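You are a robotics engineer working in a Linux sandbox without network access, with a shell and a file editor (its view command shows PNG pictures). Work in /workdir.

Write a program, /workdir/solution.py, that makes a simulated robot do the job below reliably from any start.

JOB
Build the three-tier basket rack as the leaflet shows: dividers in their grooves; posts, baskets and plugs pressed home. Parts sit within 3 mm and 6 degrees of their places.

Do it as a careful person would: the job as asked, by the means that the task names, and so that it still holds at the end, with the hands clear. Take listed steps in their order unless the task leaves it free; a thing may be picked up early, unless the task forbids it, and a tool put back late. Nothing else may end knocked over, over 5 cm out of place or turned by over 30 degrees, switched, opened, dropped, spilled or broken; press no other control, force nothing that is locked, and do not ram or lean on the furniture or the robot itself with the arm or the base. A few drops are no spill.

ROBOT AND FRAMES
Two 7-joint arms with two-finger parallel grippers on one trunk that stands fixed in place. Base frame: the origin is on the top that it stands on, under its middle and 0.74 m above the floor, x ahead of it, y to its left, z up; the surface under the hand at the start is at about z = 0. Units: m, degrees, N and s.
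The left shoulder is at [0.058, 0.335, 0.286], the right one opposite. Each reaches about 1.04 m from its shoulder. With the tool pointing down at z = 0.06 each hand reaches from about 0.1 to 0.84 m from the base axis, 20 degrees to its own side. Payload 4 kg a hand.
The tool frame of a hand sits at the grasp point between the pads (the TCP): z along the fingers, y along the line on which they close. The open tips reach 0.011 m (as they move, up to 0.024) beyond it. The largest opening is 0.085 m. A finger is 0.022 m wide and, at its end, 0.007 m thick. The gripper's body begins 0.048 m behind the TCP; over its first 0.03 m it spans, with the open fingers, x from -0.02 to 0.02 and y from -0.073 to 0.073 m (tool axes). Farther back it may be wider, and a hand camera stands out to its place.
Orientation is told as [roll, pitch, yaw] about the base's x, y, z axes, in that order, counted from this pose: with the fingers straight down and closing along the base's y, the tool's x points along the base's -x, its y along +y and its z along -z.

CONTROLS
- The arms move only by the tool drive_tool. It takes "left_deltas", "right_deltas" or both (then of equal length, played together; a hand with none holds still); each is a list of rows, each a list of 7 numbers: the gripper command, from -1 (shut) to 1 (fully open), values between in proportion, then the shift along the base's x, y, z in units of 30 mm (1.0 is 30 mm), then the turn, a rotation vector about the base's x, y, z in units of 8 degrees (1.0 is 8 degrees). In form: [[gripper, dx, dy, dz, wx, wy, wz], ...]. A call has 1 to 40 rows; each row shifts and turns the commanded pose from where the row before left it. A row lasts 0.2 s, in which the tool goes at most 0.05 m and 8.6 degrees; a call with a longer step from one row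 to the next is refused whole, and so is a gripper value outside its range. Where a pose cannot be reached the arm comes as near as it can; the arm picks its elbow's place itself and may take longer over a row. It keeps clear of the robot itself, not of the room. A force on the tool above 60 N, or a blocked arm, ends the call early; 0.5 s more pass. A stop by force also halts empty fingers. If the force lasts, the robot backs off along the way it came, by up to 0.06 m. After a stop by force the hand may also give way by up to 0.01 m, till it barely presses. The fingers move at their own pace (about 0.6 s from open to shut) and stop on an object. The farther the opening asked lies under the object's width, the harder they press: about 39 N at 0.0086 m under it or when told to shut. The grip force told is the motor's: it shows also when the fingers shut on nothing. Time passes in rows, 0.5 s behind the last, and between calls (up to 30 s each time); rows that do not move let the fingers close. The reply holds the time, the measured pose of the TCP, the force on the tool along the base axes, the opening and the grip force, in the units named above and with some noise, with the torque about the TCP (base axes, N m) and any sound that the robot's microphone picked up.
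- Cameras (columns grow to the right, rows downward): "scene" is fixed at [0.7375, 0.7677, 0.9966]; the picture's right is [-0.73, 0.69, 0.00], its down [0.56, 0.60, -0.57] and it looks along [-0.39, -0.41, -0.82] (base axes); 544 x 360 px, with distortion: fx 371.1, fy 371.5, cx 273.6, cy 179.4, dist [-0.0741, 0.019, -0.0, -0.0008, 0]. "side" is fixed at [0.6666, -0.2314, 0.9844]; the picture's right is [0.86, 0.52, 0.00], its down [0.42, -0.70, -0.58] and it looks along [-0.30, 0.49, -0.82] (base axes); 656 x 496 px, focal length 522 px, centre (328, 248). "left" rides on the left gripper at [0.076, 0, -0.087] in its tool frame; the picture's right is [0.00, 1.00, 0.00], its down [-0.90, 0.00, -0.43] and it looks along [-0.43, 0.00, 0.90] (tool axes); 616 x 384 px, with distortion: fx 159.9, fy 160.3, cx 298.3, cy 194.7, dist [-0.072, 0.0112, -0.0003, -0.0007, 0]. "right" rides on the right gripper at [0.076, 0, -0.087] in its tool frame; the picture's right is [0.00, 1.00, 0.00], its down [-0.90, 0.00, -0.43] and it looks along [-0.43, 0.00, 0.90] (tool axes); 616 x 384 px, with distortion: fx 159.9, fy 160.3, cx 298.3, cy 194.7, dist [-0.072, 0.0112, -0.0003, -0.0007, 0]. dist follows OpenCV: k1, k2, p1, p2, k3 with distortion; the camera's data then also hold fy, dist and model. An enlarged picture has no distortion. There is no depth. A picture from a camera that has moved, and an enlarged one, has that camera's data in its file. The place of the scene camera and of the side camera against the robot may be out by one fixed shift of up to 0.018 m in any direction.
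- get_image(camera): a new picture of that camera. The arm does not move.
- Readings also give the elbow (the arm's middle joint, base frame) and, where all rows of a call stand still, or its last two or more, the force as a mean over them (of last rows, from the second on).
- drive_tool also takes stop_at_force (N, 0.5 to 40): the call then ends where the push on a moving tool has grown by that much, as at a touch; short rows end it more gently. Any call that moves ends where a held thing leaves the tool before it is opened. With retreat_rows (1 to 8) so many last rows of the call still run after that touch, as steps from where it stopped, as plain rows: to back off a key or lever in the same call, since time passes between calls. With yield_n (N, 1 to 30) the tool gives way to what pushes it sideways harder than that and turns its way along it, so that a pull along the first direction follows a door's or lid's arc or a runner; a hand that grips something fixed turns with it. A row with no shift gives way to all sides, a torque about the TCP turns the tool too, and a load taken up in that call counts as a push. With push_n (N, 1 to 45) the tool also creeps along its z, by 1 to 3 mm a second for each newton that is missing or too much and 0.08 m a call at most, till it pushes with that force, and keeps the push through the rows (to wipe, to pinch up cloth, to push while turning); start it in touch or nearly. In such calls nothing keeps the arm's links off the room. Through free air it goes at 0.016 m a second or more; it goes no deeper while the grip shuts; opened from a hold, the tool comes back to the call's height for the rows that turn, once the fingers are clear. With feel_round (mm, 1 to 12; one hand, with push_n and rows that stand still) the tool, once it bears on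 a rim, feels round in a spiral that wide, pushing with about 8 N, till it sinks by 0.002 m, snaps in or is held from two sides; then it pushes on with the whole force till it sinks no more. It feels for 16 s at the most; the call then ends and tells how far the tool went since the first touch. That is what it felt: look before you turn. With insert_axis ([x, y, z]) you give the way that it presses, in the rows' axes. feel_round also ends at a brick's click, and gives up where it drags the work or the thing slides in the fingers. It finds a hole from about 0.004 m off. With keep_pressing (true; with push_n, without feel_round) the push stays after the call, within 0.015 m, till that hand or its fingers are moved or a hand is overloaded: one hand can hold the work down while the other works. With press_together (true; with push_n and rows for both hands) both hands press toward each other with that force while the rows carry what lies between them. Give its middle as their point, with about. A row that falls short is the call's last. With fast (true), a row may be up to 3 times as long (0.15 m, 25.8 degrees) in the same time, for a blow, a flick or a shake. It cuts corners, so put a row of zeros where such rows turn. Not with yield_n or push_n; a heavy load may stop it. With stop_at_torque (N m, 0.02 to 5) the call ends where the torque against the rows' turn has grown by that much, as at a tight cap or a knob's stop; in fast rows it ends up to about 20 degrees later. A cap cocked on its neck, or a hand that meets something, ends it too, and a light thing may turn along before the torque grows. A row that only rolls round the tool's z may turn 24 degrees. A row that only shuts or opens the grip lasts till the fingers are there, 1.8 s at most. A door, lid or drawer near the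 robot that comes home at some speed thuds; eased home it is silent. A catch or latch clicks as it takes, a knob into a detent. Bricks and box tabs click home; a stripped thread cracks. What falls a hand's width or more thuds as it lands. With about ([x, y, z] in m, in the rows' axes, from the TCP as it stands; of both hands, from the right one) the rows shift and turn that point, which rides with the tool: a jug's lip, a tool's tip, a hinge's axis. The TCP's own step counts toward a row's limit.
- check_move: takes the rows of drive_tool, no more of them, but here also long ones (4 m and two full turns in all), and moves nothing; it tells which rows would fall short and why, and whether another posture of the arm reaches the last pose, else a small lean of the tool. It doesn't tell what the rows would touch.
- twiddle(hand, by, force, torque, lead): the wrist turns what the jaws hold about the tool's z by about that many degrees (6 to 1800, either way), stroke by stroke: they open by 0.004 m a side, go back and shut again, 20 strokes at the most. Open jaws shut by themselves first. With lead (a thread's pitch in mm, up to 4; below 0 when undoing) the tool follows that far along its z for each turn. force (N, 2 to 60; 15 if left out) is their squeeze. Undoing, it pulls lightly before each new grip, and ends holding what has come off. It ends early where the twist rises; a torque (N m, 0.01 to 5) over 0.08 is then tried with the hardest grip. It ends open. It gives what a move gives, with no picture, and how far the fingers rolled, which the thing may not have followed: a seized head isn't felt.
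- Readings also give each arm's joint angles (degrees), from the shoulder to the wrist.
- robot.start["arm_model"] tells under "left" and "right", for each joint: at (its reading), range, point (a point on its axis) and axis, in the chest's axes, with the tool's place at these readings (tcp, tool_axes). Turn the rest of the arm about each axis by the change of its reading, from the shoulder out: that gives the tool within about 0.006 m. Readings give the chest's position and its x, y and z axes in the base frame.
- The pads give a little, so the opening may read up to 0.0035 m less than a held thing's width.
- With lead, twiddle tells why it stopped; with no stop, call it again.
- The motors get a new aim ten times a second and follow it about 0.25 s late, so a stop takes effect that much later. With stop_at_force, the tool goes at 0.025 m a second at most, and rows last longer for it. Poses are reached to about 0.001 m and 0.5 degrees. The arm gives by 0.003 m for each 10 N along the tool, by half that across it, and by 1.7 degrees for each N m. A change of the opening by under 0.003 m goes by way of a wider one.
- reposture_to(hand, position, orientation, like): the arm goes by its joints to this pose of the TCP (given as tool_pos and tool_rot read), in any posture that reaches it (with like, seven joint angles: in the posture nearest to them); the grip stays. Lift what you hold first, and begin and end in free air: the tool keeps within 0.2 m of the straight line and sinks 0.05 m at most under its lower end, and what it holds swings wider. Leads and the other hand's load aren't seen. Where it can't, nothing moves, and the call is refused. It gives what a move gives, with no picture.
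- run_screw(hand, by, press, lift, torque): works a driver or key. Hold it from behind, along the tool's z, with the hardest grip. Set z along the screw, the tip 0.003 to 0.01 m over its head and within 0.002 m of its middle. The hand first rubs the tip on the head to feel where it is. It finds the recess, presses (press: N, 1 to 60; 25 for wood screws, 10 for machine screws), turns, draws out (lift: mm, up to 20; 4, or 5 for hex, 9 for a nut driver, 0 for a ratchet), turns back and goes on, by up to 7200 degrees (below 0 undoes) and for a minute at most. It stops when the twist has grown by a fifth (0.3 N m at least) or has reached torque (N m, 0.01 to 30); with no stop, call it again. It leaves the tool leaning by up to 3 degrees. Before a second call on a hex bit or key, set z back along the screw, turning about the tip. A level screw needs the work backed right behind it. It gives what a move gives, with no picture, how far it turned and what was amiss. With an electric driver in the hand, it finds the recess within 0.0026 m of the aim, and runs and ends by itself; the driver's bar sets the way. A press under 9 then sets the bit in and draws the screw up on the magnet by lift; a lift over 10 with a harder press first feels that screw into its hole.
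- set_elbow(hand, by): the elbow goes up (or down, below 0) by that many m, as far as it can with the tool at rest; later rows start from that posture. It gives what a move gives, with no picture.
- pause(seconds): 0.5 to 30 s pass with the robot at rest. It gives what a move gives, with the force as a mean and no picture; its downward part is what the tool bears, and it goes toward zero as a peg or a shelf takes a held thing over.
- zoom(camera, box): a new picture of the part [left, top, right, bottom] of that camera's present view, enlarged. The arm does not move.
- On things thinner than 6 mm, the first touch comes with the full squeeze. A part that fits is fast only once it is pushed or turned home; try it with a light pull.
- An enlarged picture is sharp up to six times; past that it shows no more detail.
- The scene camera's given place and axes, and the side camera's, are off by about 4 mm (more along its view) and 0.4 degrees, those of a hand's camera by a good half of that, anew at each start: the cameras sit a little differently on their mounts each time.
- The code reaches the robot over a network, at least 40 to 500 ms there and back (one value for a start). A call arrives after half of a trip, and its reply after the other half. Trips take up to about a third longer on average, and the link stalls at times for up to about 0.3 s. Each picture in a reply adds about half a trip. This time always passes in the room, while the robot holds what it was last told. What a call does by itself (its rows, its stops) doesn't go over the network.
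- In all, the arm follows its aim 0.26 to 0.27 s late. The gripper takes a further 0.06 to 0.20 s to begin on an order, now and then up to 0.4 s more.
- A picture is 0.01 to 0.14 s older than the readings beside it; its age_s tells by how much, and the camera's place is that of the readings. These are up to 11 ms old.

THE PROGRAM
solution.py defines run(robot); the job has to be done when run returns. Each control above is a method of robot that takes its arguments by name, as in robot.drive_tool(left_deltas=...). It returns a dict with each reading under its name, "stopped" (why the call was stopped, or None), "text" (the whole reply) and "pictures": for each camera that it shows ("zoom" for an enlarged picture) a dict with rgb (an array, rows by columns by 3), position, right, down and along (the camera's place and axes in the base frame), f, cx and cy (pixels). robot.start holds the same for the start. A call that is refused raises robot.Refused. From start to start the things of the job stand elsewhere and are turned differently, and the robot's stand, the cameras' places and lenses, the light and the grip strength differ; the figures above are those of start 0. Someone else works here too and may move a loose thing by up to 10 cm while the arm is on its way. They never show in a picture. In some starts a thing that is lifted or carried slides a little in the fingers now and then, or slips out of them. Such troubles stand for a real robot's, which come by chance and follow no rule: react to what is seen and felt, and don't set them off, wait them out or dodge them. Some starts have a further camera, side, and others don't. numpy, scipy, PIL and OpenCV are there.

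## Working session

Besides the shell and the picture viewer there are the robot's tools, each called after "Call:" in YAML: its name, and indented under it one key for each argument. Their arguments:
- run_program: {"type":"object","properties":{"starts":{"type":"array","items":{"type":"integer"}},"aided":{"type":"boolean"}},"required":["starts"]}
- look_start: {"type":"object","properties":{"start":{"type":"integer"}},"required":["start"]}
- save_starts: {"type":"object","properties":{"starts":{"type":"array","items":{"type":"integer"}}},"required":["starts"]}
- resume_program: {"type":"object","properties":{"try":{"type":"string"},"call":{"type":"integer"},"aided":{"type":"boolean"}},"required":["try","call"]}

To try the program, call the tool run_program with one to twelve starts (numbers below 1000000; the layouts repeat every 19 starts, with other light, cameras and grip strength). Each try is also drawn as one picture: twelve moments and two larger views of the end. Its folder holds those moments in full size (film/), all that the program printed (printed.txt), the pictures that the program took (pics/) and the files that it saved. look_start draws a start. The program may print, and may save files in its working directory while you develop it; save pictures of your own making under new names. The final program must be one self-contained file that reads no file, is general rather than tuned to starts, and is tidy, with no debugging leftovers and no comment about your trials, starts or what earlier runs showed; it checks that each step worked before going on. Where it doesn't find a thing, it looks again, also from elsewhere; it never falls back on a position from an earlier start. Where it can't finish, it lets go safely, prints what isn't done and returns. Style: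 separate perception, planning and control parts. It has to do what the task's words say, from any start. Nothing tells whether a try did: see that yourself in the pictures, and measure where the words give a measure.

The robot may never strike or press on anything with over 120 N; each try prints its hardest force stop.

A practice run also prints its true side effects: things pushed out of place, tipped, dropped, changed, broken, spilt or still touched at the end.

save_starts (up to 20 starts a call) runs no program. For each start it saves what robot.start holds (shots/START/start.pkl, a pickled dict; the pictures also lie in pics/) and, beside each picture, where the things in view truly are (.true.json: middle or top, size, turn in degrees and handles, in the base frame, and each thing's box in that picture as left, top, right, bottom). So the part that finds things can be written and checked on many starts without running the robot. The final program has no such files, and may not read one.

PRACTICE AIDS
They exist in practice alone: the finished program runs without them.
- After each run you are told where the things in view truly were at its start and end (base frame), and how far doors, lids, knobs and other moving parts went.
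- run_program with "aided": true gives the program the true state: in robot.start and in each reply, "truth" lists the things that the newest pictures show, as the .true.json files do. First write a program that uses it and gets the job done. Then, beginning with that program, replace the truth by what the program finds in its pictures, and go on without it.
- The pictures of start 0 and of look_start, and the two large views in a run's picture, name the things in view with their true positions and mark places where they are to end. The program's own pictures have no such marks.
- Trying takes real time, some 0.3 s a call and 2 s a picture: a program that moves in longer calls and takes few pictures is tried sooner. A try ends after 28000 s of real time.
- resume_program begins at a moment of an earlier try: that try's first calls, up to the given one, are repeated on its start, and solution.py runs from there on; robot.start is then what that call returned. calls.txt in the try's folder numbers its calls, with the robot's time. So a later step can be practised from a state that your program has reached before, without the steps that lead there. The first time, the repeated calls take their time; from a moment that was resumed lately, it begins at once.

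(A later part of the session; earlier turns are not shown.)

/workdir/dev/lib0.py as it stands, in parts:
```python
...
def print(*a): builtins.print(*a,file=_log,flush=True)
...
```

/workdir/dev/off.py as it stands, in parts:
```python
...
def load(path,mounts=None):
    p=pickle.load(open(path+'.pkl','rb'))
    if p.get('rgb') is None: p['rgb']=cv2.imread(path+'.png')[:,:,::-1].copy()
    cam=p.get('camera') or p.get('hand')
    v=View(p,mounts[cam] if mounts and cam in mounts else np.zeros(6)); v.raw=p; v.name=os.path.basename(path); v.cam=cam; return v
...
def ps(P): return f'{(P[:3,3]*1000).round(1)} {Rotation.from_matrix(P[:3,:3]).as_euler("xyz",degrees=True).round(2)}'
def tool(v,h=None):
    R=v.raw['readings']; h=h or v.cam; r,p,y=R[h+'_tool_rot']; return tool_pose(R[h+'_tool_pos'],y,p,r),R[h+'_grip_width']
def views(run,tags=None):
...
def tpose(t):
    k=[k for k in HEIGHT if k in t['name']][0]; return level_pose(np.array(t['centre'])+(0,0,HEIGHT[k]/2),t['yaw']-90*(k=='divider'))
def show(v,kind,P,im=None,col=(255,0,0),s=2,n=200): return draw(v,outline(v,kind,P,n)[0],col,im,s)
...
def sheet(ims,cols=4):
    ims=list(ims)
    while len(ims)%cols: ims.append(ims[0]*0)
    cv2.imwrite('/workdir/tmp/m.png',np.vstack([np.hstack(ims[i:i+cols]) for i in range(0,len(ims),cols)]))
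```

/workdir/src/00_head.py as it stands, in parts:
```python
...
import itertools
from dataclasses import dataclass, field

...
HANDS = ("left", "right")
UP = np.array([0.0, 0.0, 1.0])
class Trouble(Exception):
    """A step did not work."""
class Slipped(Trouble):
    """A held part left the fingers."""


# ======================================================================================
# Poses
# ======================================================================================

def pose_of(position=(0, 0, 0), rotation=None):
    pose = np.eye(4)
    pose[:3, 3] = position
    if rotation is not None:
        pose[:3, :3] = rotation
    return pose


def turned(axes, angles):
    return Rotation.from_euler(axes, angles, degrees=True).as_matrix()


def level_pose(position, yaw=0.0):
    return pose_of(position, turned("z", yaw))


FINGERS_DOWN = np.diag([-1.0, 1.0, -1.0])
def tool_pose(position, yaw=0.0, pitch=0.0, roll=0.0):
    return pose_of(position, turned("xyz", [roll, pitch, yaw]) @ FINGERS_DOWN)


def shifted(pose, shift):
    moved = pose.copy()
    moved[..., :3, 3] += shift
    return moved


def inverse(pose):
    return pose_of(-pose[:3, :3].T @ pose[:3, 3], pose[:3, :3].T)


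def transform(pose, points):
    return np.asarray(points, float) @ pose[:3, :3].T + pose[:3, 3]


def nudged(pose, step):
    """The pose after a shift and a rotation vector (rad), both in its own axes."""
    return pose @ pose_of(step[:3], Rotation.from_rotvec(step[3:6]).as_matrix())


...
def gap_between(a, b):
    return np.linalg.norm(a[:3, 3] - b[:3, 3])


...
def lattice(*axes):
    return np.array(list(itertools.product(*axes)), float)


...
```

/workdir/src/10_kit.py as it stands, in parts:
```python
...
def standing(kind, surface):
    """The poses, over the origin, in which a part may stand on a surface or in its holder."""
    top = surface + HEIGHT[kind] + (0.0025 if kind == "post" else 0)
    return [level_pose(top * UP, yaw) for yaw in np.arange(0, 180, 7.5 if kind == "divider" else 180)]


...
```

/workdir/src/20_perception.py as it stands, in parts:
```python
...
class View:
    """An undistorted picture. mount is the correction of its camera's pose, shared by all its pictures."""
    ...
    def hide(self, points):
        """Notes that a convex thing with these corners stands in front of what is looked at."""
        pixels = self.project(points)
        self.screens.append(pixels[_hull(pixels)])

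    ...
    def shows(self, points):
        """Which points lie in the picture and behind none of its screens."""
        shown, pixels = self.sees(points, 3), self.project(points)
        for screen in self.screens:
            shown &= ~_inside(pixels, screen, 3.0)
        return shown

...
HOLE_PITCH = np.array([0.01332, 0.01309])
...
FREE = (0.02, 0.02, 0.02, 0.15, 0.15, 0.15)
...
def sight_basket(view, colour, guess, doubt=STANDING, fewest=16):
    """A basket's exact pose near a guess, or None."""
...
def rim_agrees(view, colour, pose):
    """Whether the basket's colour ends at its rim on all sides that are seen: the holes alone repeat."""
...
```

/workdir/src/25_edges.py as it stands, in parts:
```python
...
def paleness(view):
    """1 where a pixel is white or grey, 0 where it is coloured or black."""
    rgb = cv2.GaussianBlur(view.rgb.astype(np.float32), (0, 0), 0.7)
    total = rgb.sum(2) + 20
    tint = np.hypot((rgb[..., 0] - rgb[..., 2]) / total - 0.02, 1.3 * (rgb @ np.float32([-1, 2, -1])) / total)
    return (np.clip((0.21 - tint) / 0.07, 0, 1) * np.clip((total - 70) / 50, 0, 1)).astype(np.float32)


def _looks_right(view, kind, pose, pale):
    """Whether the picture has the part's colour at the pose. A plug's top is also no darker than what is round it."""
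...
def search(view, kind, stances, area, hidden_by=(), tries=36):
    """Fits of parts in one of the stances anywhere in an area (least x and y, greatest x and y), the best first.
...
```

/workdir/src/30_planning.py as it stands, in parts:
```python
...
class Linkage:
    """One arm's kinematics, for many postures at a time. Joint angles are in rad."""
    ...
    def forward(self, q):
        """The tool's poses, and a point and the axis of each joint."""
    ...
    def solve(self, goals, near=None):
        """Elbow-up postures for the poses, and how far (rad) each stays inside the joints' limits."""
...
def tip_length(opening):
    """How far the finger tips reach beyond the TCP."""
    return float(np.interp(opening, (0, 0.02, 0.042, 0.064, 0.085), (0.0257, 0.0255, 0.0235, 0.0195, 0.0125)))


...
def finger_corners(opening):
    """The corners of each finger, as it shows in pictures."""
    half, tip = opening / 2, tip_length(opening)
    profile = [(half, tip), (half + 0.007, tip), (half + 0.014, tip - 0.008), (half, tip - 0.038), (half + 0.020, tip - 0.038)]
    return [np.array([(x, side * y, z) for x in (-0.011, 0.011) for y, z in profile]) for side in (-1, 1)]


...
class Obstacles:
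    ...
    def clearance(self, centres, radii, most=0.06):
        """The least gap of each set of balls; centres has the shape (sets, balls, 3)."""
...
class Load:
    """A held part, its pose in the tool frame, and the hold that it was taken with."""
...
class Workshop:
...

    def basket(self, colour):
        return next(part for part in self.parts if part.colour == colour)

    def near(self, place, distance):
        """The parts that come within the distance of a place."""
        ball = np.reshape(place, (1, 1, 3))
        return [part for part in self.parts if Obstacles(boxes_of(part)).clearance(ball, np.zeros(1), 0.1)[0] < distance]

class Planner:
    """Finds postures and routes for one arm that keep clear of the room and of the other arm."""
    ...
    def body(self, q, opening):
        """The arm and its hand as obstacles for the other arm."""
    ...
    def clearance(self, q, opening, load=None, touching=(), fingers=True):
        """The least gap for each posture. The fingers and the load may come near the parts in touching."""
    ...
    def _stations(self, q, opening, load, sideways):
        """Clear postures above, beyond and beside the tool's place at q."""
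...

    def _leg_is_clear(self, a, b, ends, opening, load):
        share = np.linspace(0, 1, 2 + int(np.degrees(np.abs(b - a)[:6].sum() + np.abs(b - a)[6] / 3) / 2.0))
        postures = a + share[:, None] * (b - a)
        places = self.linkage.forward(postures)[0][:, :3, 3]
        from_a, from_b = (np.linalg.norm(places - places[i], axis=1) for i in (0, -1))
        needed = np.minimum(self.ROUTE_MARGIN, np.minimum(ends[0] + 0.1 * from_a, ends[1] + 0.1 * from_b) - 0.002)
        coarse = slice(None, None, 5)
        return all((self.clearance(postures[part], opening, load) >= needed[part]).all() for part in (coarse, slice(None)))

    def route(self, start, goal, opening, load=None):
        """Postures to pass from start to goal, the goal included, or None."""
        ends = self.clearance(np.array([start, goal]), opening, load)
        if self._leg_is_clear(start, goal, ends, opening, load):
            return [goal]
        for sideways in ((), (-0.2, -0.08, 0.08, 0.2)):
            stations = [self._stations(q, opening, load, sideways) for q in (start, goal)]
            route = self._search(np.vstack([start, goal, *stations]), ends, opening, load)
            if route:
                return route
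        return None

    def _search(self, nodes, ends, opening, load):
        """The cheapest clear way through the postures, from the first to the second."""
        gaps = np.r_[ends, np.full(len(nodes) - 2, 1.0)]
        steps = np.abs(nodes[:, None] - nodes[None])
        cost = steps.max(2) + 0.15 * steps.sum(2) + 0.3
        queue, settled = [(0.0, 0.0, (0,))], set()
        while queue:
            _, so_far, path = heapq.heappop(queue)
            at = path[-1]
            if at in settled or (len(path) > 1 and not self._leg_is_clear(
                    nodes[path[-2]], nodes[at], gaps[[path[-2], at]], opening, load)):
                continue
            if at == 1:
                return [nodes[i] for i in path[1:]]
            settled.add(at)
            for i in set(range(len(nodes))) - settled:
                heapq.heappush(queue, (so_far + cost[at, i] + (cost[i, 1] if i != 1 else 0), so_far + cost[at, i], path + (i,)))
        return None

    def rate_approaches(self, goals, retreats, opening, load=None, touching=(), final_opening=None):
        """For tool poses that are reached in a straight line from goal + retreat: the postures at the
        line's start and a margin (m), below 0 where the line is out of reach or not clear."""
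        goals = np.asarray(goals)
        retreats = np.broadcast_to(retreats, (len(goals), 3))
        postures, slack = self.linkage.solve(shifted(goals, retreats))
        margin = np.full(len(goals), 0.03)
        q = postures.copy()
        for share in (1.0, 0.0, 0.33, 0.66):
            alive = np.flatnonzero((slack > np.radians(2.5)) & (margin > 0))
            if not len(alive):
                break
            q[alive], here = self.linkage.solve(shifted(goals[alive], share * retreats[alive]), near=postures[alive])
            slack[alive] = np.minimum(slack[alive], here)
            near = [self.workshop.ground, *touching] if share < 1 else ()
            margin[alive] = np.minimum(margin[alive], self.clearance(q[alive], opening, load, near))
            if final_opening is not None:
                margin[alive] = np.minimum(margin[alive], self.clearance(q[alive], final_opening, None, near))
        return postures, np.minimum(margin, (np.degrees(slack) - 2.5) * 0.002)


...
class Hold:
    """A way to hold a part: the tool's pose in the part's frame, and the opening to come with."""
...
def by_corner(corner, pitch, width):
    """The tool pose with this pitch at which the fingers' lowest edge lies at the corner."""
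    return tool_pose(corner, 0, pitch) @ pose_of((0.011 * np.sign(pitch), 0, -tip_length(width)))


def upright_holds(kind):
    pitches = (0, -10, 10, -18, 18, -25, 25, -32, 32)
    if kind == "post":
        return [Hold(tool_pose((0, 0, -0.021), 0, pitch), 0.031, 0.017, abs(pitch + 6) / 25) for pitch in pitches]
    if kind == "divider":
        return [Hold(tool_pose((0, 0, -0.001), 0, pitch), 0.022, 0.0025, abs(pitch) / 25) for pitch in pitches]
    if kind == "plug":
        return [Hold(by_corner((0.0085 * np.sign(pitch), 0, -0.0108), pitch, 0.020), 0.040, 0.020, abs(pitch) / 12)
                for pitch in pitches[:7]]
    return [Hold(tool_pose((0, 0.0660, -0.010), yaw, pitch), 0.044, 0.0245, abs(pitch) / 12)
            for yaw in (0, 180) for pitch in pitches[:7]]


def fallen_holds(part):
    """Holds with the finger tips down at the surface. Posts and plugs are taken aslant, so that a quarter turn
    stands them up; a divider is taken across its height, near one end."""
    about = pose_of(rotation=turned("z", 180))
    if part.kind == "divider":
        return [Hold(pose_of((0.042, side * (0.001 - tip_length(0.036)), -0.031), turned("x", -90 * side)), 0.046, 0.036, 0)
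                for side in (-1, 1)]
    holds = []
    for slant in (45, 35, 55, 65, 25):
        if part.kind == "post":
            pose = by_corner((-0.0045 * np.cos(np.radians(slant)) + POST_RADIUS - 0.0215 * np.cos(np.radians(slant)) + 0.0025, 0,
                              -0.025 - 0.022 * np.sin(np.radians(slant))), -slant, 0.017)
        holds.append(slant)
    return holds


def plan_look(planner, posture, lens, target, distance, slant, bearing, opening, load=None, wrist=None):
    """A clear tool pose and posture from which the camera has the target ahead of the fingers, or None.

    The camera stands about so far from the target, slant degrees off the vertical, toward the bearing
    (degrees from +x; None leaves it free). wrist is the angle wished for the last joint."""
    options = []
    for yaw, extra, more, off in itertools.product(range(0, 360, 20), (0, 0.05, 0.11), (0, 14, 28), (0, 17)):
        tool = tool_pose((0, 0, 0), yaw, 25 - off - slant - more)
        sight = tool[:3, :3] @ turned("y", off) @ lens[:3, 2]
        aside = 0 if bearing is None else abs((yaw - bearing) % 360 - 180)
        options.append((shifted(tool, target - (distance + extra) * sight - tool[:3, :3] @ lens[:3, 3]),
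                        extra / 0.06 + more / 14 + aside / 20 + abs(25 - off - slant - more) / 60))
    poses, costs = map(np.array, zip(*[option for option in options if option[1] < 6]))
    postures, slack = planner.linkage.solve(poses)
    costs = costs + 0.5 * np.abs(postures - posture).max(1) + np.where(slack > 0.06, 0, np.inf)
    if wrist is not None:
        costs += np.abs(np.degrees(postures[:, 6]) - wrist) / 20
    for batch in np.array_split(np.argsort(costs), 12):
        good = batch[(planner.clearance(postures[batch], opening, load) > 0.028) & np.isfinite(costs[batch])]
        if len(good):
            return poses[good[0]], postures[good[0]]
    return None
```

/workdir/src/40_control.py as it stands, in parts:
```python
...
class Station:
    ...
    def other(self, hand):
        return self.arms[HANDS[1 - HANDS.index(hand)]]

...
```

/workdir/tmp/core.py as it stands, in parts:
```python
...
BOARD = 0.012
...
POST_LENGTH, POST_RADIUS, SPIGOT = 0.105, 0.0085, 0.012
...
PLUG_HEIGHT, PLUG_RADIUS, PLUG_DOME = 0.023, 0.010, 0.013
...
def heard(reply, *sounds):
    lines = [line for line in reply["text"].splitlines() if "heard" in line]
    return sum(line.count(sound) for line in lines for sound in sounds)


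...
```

```bash
cd /workdir && python - <<'E'
import re
p='src/30_planning.py'; s=open(p).read()
a=s.index('def fallen_holds'); b=s.index('def plan_look')
new='''def fallen_holds(kind):
    """Holds with the finger tips down at the surface. Posts and plugs are taken aslant, so that a quarter turn
    stands them up; a divider is taken across its height, near one end."""
    if kind == "divider":
        return [Hold(pose_of((0.042, side * (0.001 - tip_length(0.036)), -0.031), turned("xz", (-90 * side, 0)) @ turned("z", spin)),
                     0.046, 0.036, 0) for side in (-1, 1) for spin in (0, 180)]
    radius, holds = POST_RADIUS if kind == "post" else PLUG_RADIUS, []
    for slant, spin in itertools.product((45, 35, 55, 65, 25), (0, 180)):
        along = -0.025 if kind == "post" else -0.0205 + 0.022 * np.sin(np.radians(slant))
        pose = tool_pose((radius - 0.0012, 0, along), 0, -slant) @ pose_of((0.011, 0, -tip_length(2 * radius)), turned("z", spin))
        holds.append(Hold(pose, 2 * radius + 0.016, 2 * radius, abs(slant - 45) / 20))
    return holds


def symmetries_of(kind):
    return np.array([level_pose((0, 0, 0), yaw) for yaw in range(0, 360, 15 if kind in ("post", "plug") else 180)])


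HOVER = {"post": 0.072, "divider": 0.060, "plug": 0.050, "basket": 0.065}


def margin_cost(margins):
    return np.where(margins > 0.0015, 4.0 * (1 - np.minimum(margins, 0.016) / 0.016) ** 2, np.inf)


def rate_seats(planner, load, seats):
    """Every way to set a load into one of the seats: the part's poses, the postures above them and their costs."""
    kind = load.part.kind
    poses = np.concatenate([seat @ symmetries_of(kind) for seat in seats])
    receivers = [part for part in planner.workshop.parts if part.fitted]
    postures, margins = planner.rate_approaches(poses @ inverse(load.pose), HOVER[kind] * UP, load.hold.width, load, receivers,
                                                load.hold.opening)
    return poses, postures, margin_cost(margins)


def plan_seat(planner, posture, load, seats):
    """The cheapest way to one of the seats: which seat, the part's pose in it and the posture above it; or None."""
    poses, postures, costs = rate_seats(planner, load, seats)
    costs = costs + 0.4 * np.abs(postures - posture).max(1)
    i = np.argmin(costs)
    return (i * len(seats) // len(poses), poses[i], postures[i]) if np.isfinite(costs[i]) else None


@dataclass
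class Grasp:
    """How an arm takes a part: the turn that suits the part's frame to the hold, and whence the tool comes."""
    part: Part
    hold: Hold
    turn: np.ndarray
    retreat: np.ndarray
    posture: np.ndarray
    cost: float

    @property
    def pose(self):
        return self.part.pose @ self.turn @ self.hold.pose


def plan_grasp(planner, posture, part, seats):
    """The cheapest grasp with which this arm can also set the part into one of the seats, or None."""
    lying = part.fallen
    turns = np.eye(4)[None] if lying and part.kind != "divider" else symmetries_of(part.kind)
    touching = [part] + [other for other in planner.workshop.parts if other.kind == f"{part.kind} holder" and not lying]
    best = None
    for hold in fallen_holds(part.kind) if lying else upright_holds(part.kind):
        if best and best.cost < hold.cost + 1.0:
            continue
        goals = part.pose @ turns @ hold.pose
        retreats = -0.07 * goals[:, :3, 2] if lying else np.tile(HOVER[part.kind] * UP, (len(goals), 1))
        postures, margins = planner.rate_approaches(shifted(goals, 0.005 * lying * UP), retreats, hold.opening, None, touching)
        costs = hold.cost + margin_cost(margins) + 0.3 * np.abs(postures - posture).max(1)
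        if len(seats) and np.isfinite(costs).any():
            _, at_seats, seat_costs = rate_seats(planner, Load(part, inverse(hold.pose), hold), seats)
            costs += (seat_costs + 0.4 * np.abs(postures[:, None] - at_seats).max(2)).min(1)
        i = np.argmin(costs)
        if costs[i] < (best.cost if best else np.inf):
            best = Grasp(part, hold, turns[i], retreats[i], postures[i], costs[i])
    return best


def plan_press(planner, posture, place, retreat, touching):
    """The cheapest way to bring a shut finger's tip down on a place: cost, tool pose and posture above it; or None."""
    options = lattice(range(0, 360, 30), (0, -12, 12, -24, 24))
    goals = np.array([level_pose(place, yaw) @ by_corner((0, 0.0035, 0), pitch, 0) for yaw, pitch in options])
    postures, margins = planner.rate_approaches(goals, retreat, 0.0, None, touching)
    costs = np.abs(options[:, 1]) / 12 + margin_cost(margins) + 0.5 * np.abs(postures - posture).max(1)
    i = np.argmin(costs)
    return (costs[i], goals[i], postures[i]) if np.isfinite(costs[i]) else None


def search_pattern(step):
    """Level offsets at which to feel for a hole: the aim itself, then two rings round it."""
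    rings = [(0, 0)] + [(step, angle) for angle in (0, 180, 60, 240, 120, 300)] + [(1.75 * step, angle) for angle in range(30, 360, 60)]
    return [turned("z", angle) @ (radius, 0, 0) for radius, angle in rings]


'''
s=s[:a]+new+s[b:]
s=s.replace("by_corner((0.0085 * np.sign(pitch), 0, -0.0108), pitch, 0.020)","by_corner((0.006 * np.sign(pitch), 0, -0.0108), pitch, 0.020)")
# fence for carried parts
s=s.replace('''    def _leg_is_clear(self, a, b, ends, opening, load):
        share = np.linspace(0, 1, 2 + int(np.degrees(np.abs(b - a)[:6].sum() + np.abs(b - a)[6] / 3) / 2.0))
        postures = a + share[:, None] * (b - a)
        places = self.linkage.forward(postures)[0][:, :3, 3]
''','''    def _leg_is_clear(self, a, b, ends, opening, load, farthest):
        share = np.linspace(0, 1, 2 + int(np.degrees(np.abs(b - a)[:6].sum() + np.abs(b - a)[6] / 3) / 2.0))
        postures = a + share[:, None] * (b - a)
        places = self.linkage.forward(postures)[0][:, :3, 3]
        if places[:, 0].max() > farthest:
            return False
''')
a=s.index('    def route(self'); b=s.index('    def rate_approaches')
s=s[:a]+'''    def route(self, start, goal, opening, load=None):
        """Postures to pass from start to goal, the goal included, or None. If it can, a load stays over the work."""
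        nodes = np.array([start, goal])
        ends = self.clearance(nodes, opening, load)
        edge = max(self.linkage.forward(nodes)[0][:, 0, 3].max() + 0.02, self.workshop.middle[0] + 0.15)
        for farthest in (edge, np.inf) if load else (np.inf,):
            if self._leg_is_clear(start, goal, ends, opening, load, farthest):
                return [goal]
            for sideways in ((), (-0.2, -0.08, 0.08, 0.2)):
                stations = np.vstack([self._stations(q, opening, load, sideways) for q in nodes])
                stations = stations[self.linkage.forward(stations)[0][:, 0, 3] < farthest]
                route = self._search(np.vstack([nodes, stations]), ends, opening, load, farthest)
                if route:
                    return route
        return None

    def _search(self, nodes, ends, opening, load, farthest):
        """The cheapest clear way through the postures, from the first to the second. A load is kept low."""
        gaps = np.r_[ends, np.full(len(nodes) - 2, 1.0)]
        steps = np.abs(nodes[:, None] - nodes[None])
        cost = steps.max(2) + 0.15 * steps.sum(2) + 0.3 + (1.5 * self.linkage.forward(nodes)[0][:, 2, 3] if load else 0)
        queue, settled = [(0.0, 0.0, (0,))], set()
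        while queue:
            _, so_far, path = heapq.heappop(queue)
            at = path[-1]
            if at in settled or (len(path) > 1 and not self._leg_is_clear(
                    nodes[path[-2]], nodes[at], gaps[[path[-2], at]], opening, load, farthest)):
                continue
            if at == 1:
                return [nodes[i] for i in path[1:]]
            settled.add(at)
            for i in set(range(len(nodes))) - settled:
                heapq.heappush(queue, (so_far + cost[at, i] + (cost[i, 1] if i != 1 else 0), so_far + cost[at, i], path + (i,)))
        return None

'''+s[b:]
s=s.replace('''    def basket(self, colour):
        return next(part for part in self.parts if part.colour == colour)
''','''    def basket(self, colour):
        return next(part for part in self.parts if part.colour == colour)

    @property
    def middle(self):
        return self.basket("blue").pose[:3, 3]
''')
s=s.replace('''        edge = max(self.linkage.forward(nodes)[0][:, 0, 3].max() + 0.02, self.workshop.middle[0] + 0.15)
        for farthest in (edge, np.inf) if load else (np.inf,):
''','''        limits = [max(self.linkage.forward(nodes)[0][:, 0, 3].max() + 0.02, self.workshop.middle[0] + 0.15)] if load else []
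        for farthest in limits + [np.inf]:
''')
open(p,'w').write(s)
p='src/00_head.py'; s=open(p).read(); s=s.replace('from dataclasses import dataclass, field','from dataclasses import dataclass'); open(p,'w').write(s)
E
python - <<'E'
import pickle,numpy as np
for n in range(20):
    s=pickle.load(open(f'/workdir/shots/{n}/start.pkl','rb')); print(n,s['left_tool_pos'],s['left_tool_rot'],s['right_tool_pos'],s['right_tool_rot'],list(s['pictures']))
E
dev/mm 3 1 shots/{0,12,5,7,16,17}/pics/000_scene.png; ls shots/0/pics
```

```text
0 [0.3382, 0.5001, 0.3733] [0.0, 0.0, 0.0] [0.3738, 0.0421, 0.2559] [0.0, 0.0, 0.0] ['scene', 'right', 'left', 'side']
1 [0.3911, 0.4269, 0.3724] [0.0, 0.0, 0.0] [0.3743, 0.0376, 0.3635] [0.1, 0.0, 0.0] ['scene', 'right', 'left', 'side']
2 [0.4307, 0.4556, 0.3645] [0.0, 0.0, 0.0] [0.375, 0.0296, 0.3075] [0.0, 0.0, 0.0] ['scene', 'right', 'left', 'side']
3 [0.3754, 0.4608, 0.3518] [0.0, 0.0, 0.0] [0.3743, 0.0378, 0.3165] [0.0, 0.0, 0.0] ['scene', 'right', 'left', 'side']
4 [0.4089, 0.5754, 0.3039] [0.0, 0.0, 0.0] [0.3742, 0.0368, 0.2558] [0.0, 0.0, 0.0] ['scene', 'right', 'left', 'side']
5 [0.3649, 0.5483, 0.3559] [0.0, 0.0, 0.0] [0.374, 0.0411, 0.3114] [0.1, 0.0, -0.1] ['scene', 'right', 'left', 'side']
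6 [0.3954, 0.433, 0.384] [0.0, 0.0, 0.0] [0.3754, 0.0237, 0.2931] [0.0, 0.0, 0.0] ['scene', 'right', 'left', 'side']
7 [0.2116, 0.7804, 0.2906] [0.0, 0.0, 0.0] [0.3752, 0.0252, 0.3655] [0.0, 0.0, 0.0] ['scene', 'right', 'left', 'side']
8 [0.4753, 0.5991, 0.2906] [0.0, 0.0, 0.0] [0.3753, -0.0263, 0.3278] [0.0, 0.0, 0.0] ['scene', 'right', 'left', 'side']
9 [0.37, 0.5062, 0.3507] [0.0, 0.0, 0.0] [0.3752, 0.0243, 0.305] [0.0, 0.0, 0.0] ['scene', 'right', 'left', 'side']
10 [0.3884, 0.4683, 0.368] [0.0, 0.0, 0.0] [0.3738, 0.0418, 0.2869] [0.0, 0.0, 0.0] ['scene', 'right', 'left', 'side']
11 [0.3932, 0.4272, 0.362] [0.0, 0.0, 0.0] [0.3706, 0.0646, 0.2557] [0.0, 0.0, 0.0] ['scene', 'right', 'left', 'side']
12 [0.3687, 0.5071, 0.323] [0.0, 0.0, 0.0] [0.3738, 0.0431, 0.2927] [0.1, 0.0, -0.1] ['scene', 'right', 'left', 'side']
13 [0.4625, 0.5232, 0.2949] [0.0, 0.0, 0.0] [0.3756, 0.023, 0.2559] [0.0, 0.0, 0.0] ['scene', 'right', 'left', 'side']
14 [0.4456, 0.5593, 0.2887] [0.0, 0.0, 0.0] [0.376, 0.0109, 0.3058] [0.1, 0.0, 0.0] ['scene', 'right', 'left', 'side']
15 [0.4532, 0.5303, 0.3257] [0.0, 0.0, 0.0] [0.3761, 0.0106, 0.3566] [0.0, 0.0, 0.0] ['scene', 'right', 'left', 'side']
16 [0.4138, 0.6281, 0.3397] [0.0, 0.0, 0.0] [0.3747, 0.0364, 0.3358] [0.0, 0.0, 0.0] ['scene', 'right', 'left', 'side']
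17 [0.4107, 0.4738, 0.3161] [0.0, 0.0, 0.0] [0.3757, 0.0218, 0.3364] [0.1, 0.0, 0.0] ['scene', 'right', 'left', 'side']
18 [0.3821, 0.4613, 0.3621] [0.0, 0.0, 0.0] [0.3754, 0.0244, 0.2558] [0.0, 0.0, 0.0] ['scene', 'right', 'left', 'side']
19 [0.4422, 0.6086, 0.2912] [0.0, 0.0, 0.0] [0.3758, 0.0185, 0.3157] [0.0, 0.0, 0.0] ['scene', 'right', 'left', 'side']
000_left.json
000_left.png
000_left.true.json
000_right.json
000_right.png
000_right.true.json
000_scene.json
000_scene.png
000_scene.true.json
000_side.json
000_side.png
000_side.true.json
```

View /workdir/tmp/m.png

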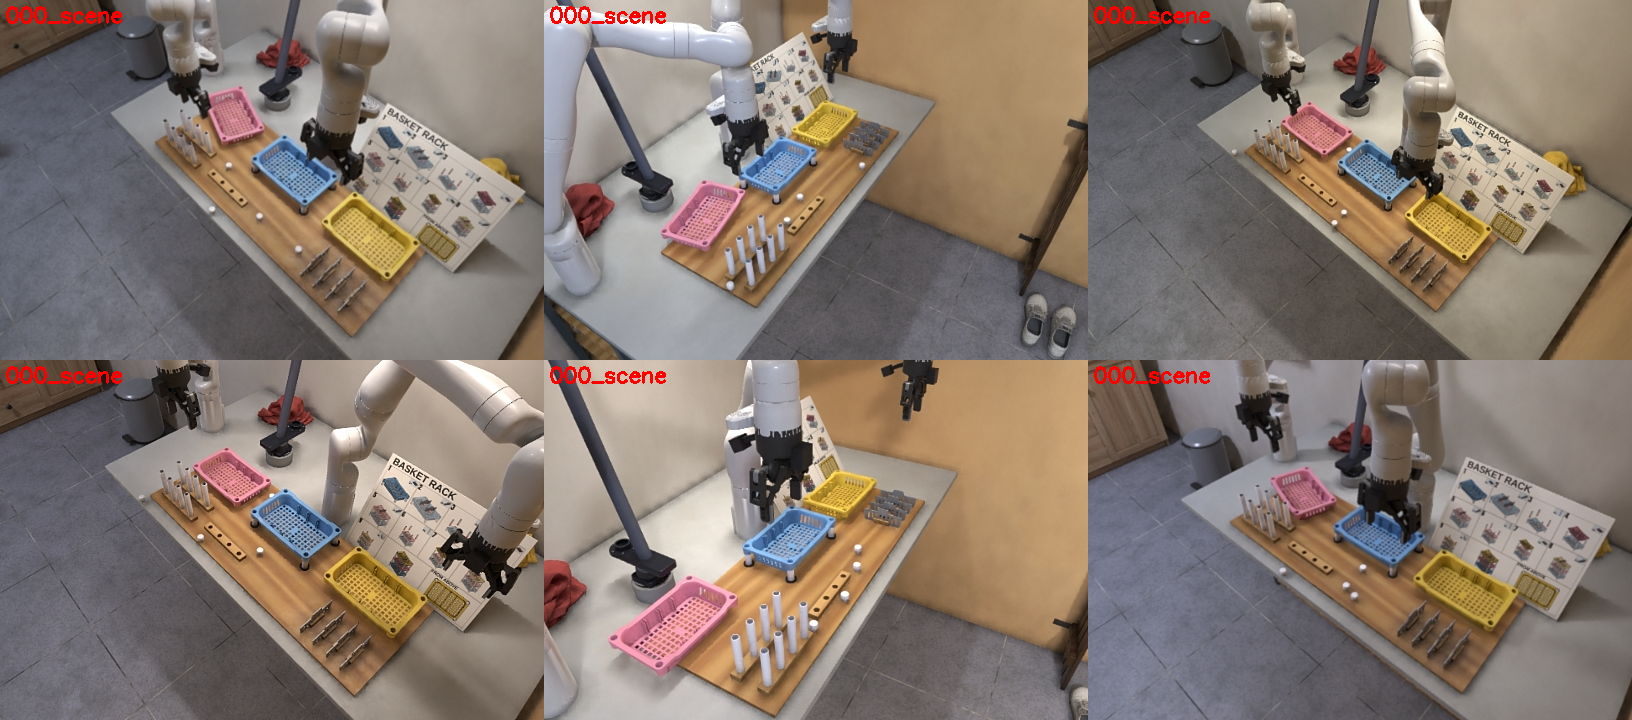

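```bash
cd /workdir && cat > src/40_control.py <<'E'
# ======================================================================================
# Control: the arms' moves, with what they felt and heard
# ======================================================================================

class Link:
    """Calls the robot, keeps its latest readings and counts the snaps that it heard."""

    def __init__(self, robot):
        self.robot, self.readings = robot, dict(robot.start)
        self.snaps, self.checks = 0, []

    def call(self, control, **arguments):
        try:
            reply = getattr(self.robot, control)(**arguments)
        except self.robot.Refused as refusal:
            raise Trouble(f"{control} was refused: {refusal}") from refusal
        self.readings.update(reply)
        self.snaps += sum(line.count("snap") for line in reply["text"].splitlines() if "heard" in line)
        for check in self.checks:
            check()
        return reply


class Arm:
    """One arm with its gripper."""

    SHIFT_UNIT, TURN_UNIT = 0.030, 8.0
    OPENINGS, COMMANDS = (0, 0.013, 0.021, 0.030, 0.042, 0.064, 0.085), (-1, -0.7, -0.5, -0.3, 0, 0.5, 1)

    def __init__(self, link, hand, workshop):
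        self.link, self.hand = link, hand
        self.linkage = Linkage(link.readings, hand)
        self.planner = Planner(self.linkage, workshop)
        self.command = 1.0
        self.load = None
        link.checks.append(self._check_load)

    def _reading(self, name):
        return np.array(self.link.readings[f"{self.hand}_{name}"], float)

    @property
    def pose(self):
        roll, pitch, yaw = self._reading("tool_rot")
        return tool_pose(self._reading("tool_pos"), yaw, pitch, roll)

    @property
    def posture(self):
        return np.radians(self._reading("joint angles"))

    @property
    def opening(self):
        return float(self._reading("grip_width"))

    @property
    def force(self):
        return self._reading("contact_force")

    @property
    def load_pose(self):
        return self.pose @ self.load.pose

    def _check_load(self):
        if self.load and self.opening < 0.4 * self.load.hold.width:
            part, part.pose, self.load = self.load.part, self.load_pose, None
            raise Slipped(part)

    def _drive(self, steps, **options):
        rows = [[self.command, *map(float, step[:3] / self.SHIFT_UNIT), *map(float, step[3:] / self.TURN_UNIT)]
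                for step in np.asarray(steps, float)]
        return self.link.call("drive_tool", **{f"{self.hand}_deltas": rows}, **options)

    def set_opening(self, opening):
        command = float(np.interp(opening, self.OPENINGS, self.COMMANDS))
        if command != self.command:
            self.command = command
            self._drive(np.zeros((1, 6)))

    def _reposture(self, pose, posture):
        angles = Rotation.from_matrix(pose[:3, :3] @ FINGERS_DOWN).as_euler("xyz", degrees=True)
        reply = self.link.call("reposture_to", hand=self.hand, position=pose[:3, 3].tolist(),
                               orientation=angles.tolist(), like=np.degrees(posture).tolist())
        if reply["stopped"]:
            self.hold_still()
            raise Trouble(f"the {self.hand} arm was stopped: {reply['stopped']}")

    def _posture_for(self, pose):
        (posture,), (slack,) = self.linkage.solve(pose, near=self.posture)
        if slack <= 0:
            raise Trouble(f"a pose is out of the {self.hand} arm's reach")
        return posture

    def move_to(self, pose, within=0.001):
        """Goes to a pose close by, and again if it ends farther off than wished."""
        for _ in range(3):
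            self._reposture(pose, self._posture_for(pose))
            if np.linalg.norm((self.pose - pose)[:2, 3]) < within:
                break

    def travel(self, pose, posture=None):
        """Goes to the pose by a clear route."""
        here, posture = self.posture, self._posture_for(pose) if posture is None else posture
        route = self.planner.route(here, posture, self.opening, self.load)
        if route is None:
            raise Trouble(f"the {self.hand} arm has no clear route")
        stops = []
        for station in route:
            pieces = 1 + int(np.degrees(np.abs(station - here)[:6].max()) / 55)
            stops += [here + (station - here) * (i + 1) / pieces for i in range(pieces)]
            here = station
        for stop in stops[:-1]:
            self._reposture(self.linkage.forward(stop)[0][0], stop)
        self._reposture(pose, posture)

    def glide(self, shift, step=0.010, **options):
        """Moves the tool in a straight line; tells whether it was stopped."""
        rows = int(np.clip(np.ceil(np.linalg.norm(shift) / step), 1, 40))
        return bool(self._drive(np.tile(np.r_[shift, 0, 0, 0] / rows, (rows, 1)), **options)["stopped"])

    def probe(self, shift, force):
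        """Moves slowly in a straight line until the push has grown by the force; tells whether it did."""
        return self.glide(shift, 0.004, stop_at_force=force)

    def push_down(self, force):
        self._drive(np.zeros((6, 6)), push_n=force, insert_axis=[0.0, 0.0, -1.0])

    def hold_still(self):
        """Lets a moment pass, in which fingers that have lost their part shut."""
        self._drive(np.zeros((3, 6)))


class Camera:
    """A hand's camera. It takes enlarged pictures, which have no distortion."""

    def __init__(self, link, arm):
        self.link, self.arm = link, arm
        picture = link.readings["pictures"][arm.hand]
        self.mount = np.zeros(6)
        self.whole = View(picture, self.mount)
        self.distortion = picture.get("dist", (0, 0))[:2]
        self.lens = inverse(arm.pose) @ self.whole.told

    def view(self, points, least=1.6):
        """A picture, enlarged at least so many times, of the part of the view that holds the points."""
        local = transform(inverse(nudged(self.arm.pose @ self.lens, self.mount)), points)
        rays = np.clip(local[:, :2] / np.maximum(local[:, 2:], 0.01), -1.4, 1.4)
        square = (rays ** 2).sum(1, keepdims=True)
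        pixels = rays * (1 + self.distortion[0] * square + self.distortion[1] * square ** 2) * self.whole.focal + self.whole.centre
        size = self.whole.size * np.clip((np.ptp(pixels, axis=0) / self.whole.size).max(), 1 / 6, 1 / least)
        corner = np.clip((pixels.min(0) + pixels.max(0) - size) / 2, 0, self.whole.size - size)
        reply = self.link.call("zoom", camera=self.arm.hand, box=[int(side) for side in (*corner, *(corner + size))])
        view = View(reply["pictures"]["zoom"], self.mount)
        for finger in finger_corners(self.arm.opening):
            view.hide(transform(self.arm.pose, finger))
        return view


class Station:
    """Both arms. One works at a time, while the other waits out of its way."""

    PARKED = {"left": tool_pose((0.37, 0.68, 0.36), -140), "right": tool_pose((0.33, -0.33, 0.38), -140)}

    def __init__(self, robot, workshop):
        self.link = Link(robot)
        self.arms = {hand: Arm(self.link, hand, workshop) for hand in HANDS}
        self.cameras = {hand: Camera(self.link, self.arms[hand]) for hand in HANDS}
        self.parked = {hand: self.arms[hand].linkage.solve(self.PARKED[hand])[0][0] for hand in HANDS}

    def other(self, hand):
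        return self.arms[HANDS[1 - HANDS.index(hand)]]

    def mind(self, hand, as_parked=False):
        """Gives the arm, with its planner told where the other one is, or will be."""
        other = self.other(hand)
        self.arms[hand].planner.other_arm = other.planner.body(
            self.parked[other.hand] if as_parked else other.posture, other.opening)
        return self.arms[hand]

    def is_parked(self, hand):
        return gap_between(self.arms[hand].pose, self.PARKED[hand]) < 0.02

    def park(self, hand):
        if not self.is_parked(hand):
            self.mind(hand).travel(self.PARKED[hand], self.parked[hand])

    def use(self, hand):
        self.park(self.other(hand).hand)
        return self.mind(hand)

    def look(self, hand, points, distance, slant=15, bearing=None, wrist=None, least=1.6):
        """Moves the hand's camera to face the points, and takes their picture; None where it can't."""
        arm, camera = self.mind(hand), self.cameras[hand]
        plan = plan_look(arm.planner, arm.posture, camera.lens, np.mean(points, 0), distance, slant, bearing,
                         arm.opening, arm.load, wrist)
        if plan is None or arm.planner.route(arm.posture, plan[1], arm.opening, arm.load) is None:
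            return None
        arm.travel(*plan)
        return camera.view(points, least)


E
python - <<'E'
p='/workdir/src/00_head.py'; s=open(p).read()
s=s.replace('''    """A held part left the fingers."""
''','''    """A held part left the fingers."""

    def __init__(self, part):
        super().__init__(f"the {part.name} slipped from the fingers")
        self.part = part
''')
open(p,'w').write(s)
E
cat > tmp/h1.py <<'E'
exec(open('/workdir/dev/off.py').read())
for kind in ('post','plug','divider'):
  o=[]
  for v in views('013*',['hover_'+kind]):
    T,w=tool(v); t=[t for t in v.truth if kind in t['name']]
    c=T[:3,3]; t0=time.time()
    st=[p for s in (BOARD,TABLE) for p in standing(kind,s)]
    F=search(v,kind,st,(c[0]-.03,c[1]-.03,c[0]+.03,c[1]+.03),tries=8)
    t=min(t,key=lambda t:np.linalg.norm(np.array(t['centre'][:2])-c[:2])) if t else None
    print(kind,v.run,v.name,[(round(f.support,2),((f.pose[:3,3]-tpose(t)[:3,3])*1000).round(1).tolist()) for f in F[:3]],f'{time.time()-t0:.1f}s')
E
python tmp/h1.py
```

```text
post 0 c0051 [(0.81, [0.2, -0.9, -0.3]), (0.14, [-0.4, -27.3, -12.0])] 0.3s
post 0 c0066 [(0.81, [0.3, -1.2, -0.3])] 0.2s
post 0 c0085 [(0.84, [0.7, -1.0, 0.1]), (0.32, [-17.2, -14.9, -12.0])] 0.4s
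post 0 c0103 [(0.84, [0.5, 0.3, -0.1]), (0.3, [11.6, 16.6, -11.9])] 0.3s
post 1 c0050 [(0.92, [-1.0, 0.0, -0.0]), (0.16, [11.4, -22.0, -12.0])] 0.2s
post 1 c0069 [(0.78, [0.2, 0.9, -0.2]), (0.19, [14.2, -19.4, -0.0])] 0.2s
post 1 c0085 [(0.89, [0.1, 0.7, 0.1]), (0.21, [1.8, -30.4, -12.0]), (0.11, [0.6, 29.1, -0.0])] 0.3s
post 1 c0106 [(0.74, [-0.9, -1.1, -0.1]), (0.27, [-4.0, -23.6, -12.0])] 0.2s
post 10 c0050 [(0.9, [-1.3, 1.4, -0.1]), (0.23, [2.1, -26.4, -12.0])] 0.2s
post 10 c0066 [(0.78, [-0.7, 0.9, 0.2]), (0.29, [7.7, 24.9, -12.1])] 0.3s
post 10 c0081 [(0.89, [-1.3, 1.0, -0.1]), (0.3, [10.3, 16.0, -12.0]), (0.28, [-21.2, -1.0, -12.0])] 0.2s
post 10 c0099 [(0.77, [-1.8, 0.0, 0.3])] 0.2s
post 11 c0050 [(0.92, [-0.9, 0.8, -0.1])] 0.2s
post 11 c0066 [(0.8, [-0.4, 1.0, 0.1])] 0.3s
post 11 c0081 [(0.92, [-0.9, 0.9, -0.0]), (0.32, [10.6, 16.6, -12.0])] 0.2s
post 2 c0050 [(0.88, [0.2, 0.3, -0.1]), (0.18, [1.9, -25.4, -12.0])] 0.2s
post 2 c0066 [(0.78, [0.8, 1.0, 0.0])] 0.3s
post 2 c0081 [(0.85, [0.4, 0.8, -0.0]), (0.11, [0.8, 21.7, -11.9])] 0.2s
post 2 c0100 [(0.77, [2.0, -0.2, 0.1]), (0.27, [12.0, -27.1, -11.9])] 0.2s
post 9 c0050 [(0.88, [-0.7, 0.3, 0.1]), (0.27, [-19.8, -2.4, -12.0]), (0.18, [-5.7, -20.3, -12.0])] 0.2s
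post 9 c0066 [(0.72, [-0.1, 0.3, 0.3])] 0.2s
post 9 c0081 [(0.82, [-0.4, 0.2, 0.3]), (0.26, [-18.7, 11.1, -12.0]), (0.1, [1.3, 29.6, -12.0])] 0.2s
post 9 c0100 [(0.68, [0.6, -1.5, 0.2])] 0.2s
plug 0 c0176 [(0.96, [0.9, -0.2, -0.3])] 0.2s
plug 0 c0194 [(0.86, [0.7, -0.1, -0.5]), (0.22, [27.7, -10.8, 11.4]), (0.19, [-24.9, 22.8, 11.5])] 0.3s
plug 1 c0175 [(0.91, [-0.6, -0.2, -0.3]), (0.12, [-27.1, 15.3, 11.6])] 0.2s
plug 1 c0195 [(0.86, [-0.5, -0.7, -0.2])] 0.2s
plug 10 c0165 [(0.94, [-0.8, 0.2, -0.1]), (0.12, [12.5, -30.7, -0.5]), (0.11, [-26.8, -26.1, -0.5])] 0.2s
plug 10 c0183 [(0.93, [-0.7, 0.4, -0.1]), (0.13, [16.9, 29.6, -0.5])] 0.2s
plug 2 c0169 [] 0.1s
plug 2 c0188 [(0.72, [0.2, -0.3, -0.8]), (0.13, [1.8, 19.4, -12.6]), (0.12, [1.5, -20.1, -12.5])] 0.2s
plug 9 c0177 [(0.9, [-0.4, -0.4, -0.2])] 0.2s
plug 9 c0195 [(0.82, [-0.5, -0.3, -0.3]), (0.13, [-0.4, -22.1, 11.6]), (0.12, [6.2, 18.1, 11.5])] 0.3s
divider 0 c0030 [(0.15, [3.5, 21.9, -0.5]), (0.13, [-15.4, 27.3, -12.5]), (0.11, [5.4, 1.7, -12.5])] 0.7s
divider 1 c0030 [(0.15, [-6.3, 30.8, -0.5])] 0.6s
divider 10 c0030 [(0.14, [-4.1, 30.8, -0.5]), (0.13, [13.4, 22.3, -12.5]), (0.12, [-9.7, -13.1, -12.5])] 0.7s
divider 11 c0030 [(0.14, [-6.1, 30.1, -0.5]), (0.1, [5.6, -7.3, -12.5])] 0.7s
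divider 2 c0030 [(0.12, [-15.4, 27.3, -12.5]), (0.11, [24.8, -12.5, -0.5]), (0.11, [4.6, -12.3, -12.5])] 0.6s
divider 9 c0030 [(0.14, [20.5, -3.6, -12.5]), (0.12, [0.7, 26.5, -0.5])] 0.6s
```

```bash
cd /workdir && cat > tmp/h2.py <<'E'
exec(open('/workdir/dev/off.py').read())
V=[v for v in views('013_start2',['hover_plug'])]
v=V[0]; T,w=tool(v); t=min([t for t in v.truth if 'plug' in t['name']],key=lambda t:np.linalg.norm(np.array(t['centre'][:2])-T[:2,3]))
print(t['centre'],ps(T),v.shows(transform(tpose(t),SKINS['plug'])),_looks_right(v,'plug',tpose(t),paleness(v)))
o=[show(v,'plug',tpose(t),s=1)]
for v in views('013_start[01]',['hover_divider','after_divider','after_basket','lifted_basket','hover_basket'])[:5]: o.append(v.rgb[:,:,::-1])
sheet([cv2.resize(i,(616,384)) for i in o],3)
for v in views('013*',['lifted_basket','held_basket','hover_basket']):
    t=[t for t in v.truth if 'pink' in t['name']][0]; P=tpose(t)
    r=sight_basket(v,'pink',P,FREE)
    print(v.run,v.tag,r and (len(r.holes),ps(inverse(P)@r.pose),rim_agrees(v,'pink',r.pose),[rim_agrees(v,'pink',r.pose@pose_of((*(np.array(d)*HOLE_PITCH),0))) for d in ((1,0),(-1,0),(0,1),(0,-1))]))
E
python tmp/h2.py
```

```text
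[0.251, 0.13, 0.024] [247.6 123.7  96.6] [-179.9   18.1 -119.9] [ True  True  True  True  True  True  True  True  True] False
0 hover_basket (99, '[ 0.3 -1.1  0.3] [0.04 0.04 0.19]', False, [False, False, False, False])
0 lifted_basket (81, '[ 0.8 -1.5 -0. ] [-0.64  0.13  0.22]', False, [False, False, False, False])
0 held_basket (66, '[ 0.6 -0.8 -0.4] [-0.7   0.16 -0.29]', False, [False, False, False, False])
1 hover_basket (101, '[0.3 0.1 0.6] [-0.5   0.03  0.44]', False, [False, False, False, False])
1 lifted_basket (79, '[ 0.4 -0.   0.1] [ 0.4  -0.11 -0.35]', False, [False, False, False, False])
1 held_basket (80, '[ 0.4 -0.5  0.1] [ 0.33  0.02 -0.26]', False, [False, False, False, False])
10 hover_basket (90, '[1.1 0.3 0.6] [-0.04  0.08 -0.19]', False, [False, False, False, False])
10 lifted_basket (81, '[1.2 0.8 0.1] [-0.24  0.03 -0.22]', False, [False, False, False, False])
10 held_basket (80, '[1.2 0.8 0.1] [-0.54 -0.03 -0.3 ]', False, [False, False, False, False])
2 hover_basket (68, '[-0.7  0.5 -0.5] [ 0.05 -0.11  0.17]', True, [False, False, False, False])
2 lifted_basket (89, '[-0.5  1.   0.5] [-0.1  -0.29  0.13]', True, [False, False, False, False])
2 held_basket None
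9 hover_basket (104, '[-0.2  0.   0.9] [-0.05 -0.05 -0.05]', False, [False, False, False, False])
9 lifted_basket (79, '[ 0.  -0.3  0.6] [-0.48  0.05 -0.04]', False, [False, False, False, False])
9 held_basket (65, '[-0.   0.3  0.8] [-1.13 -0.25 -0.15]', False, [False, False, False, False])
```

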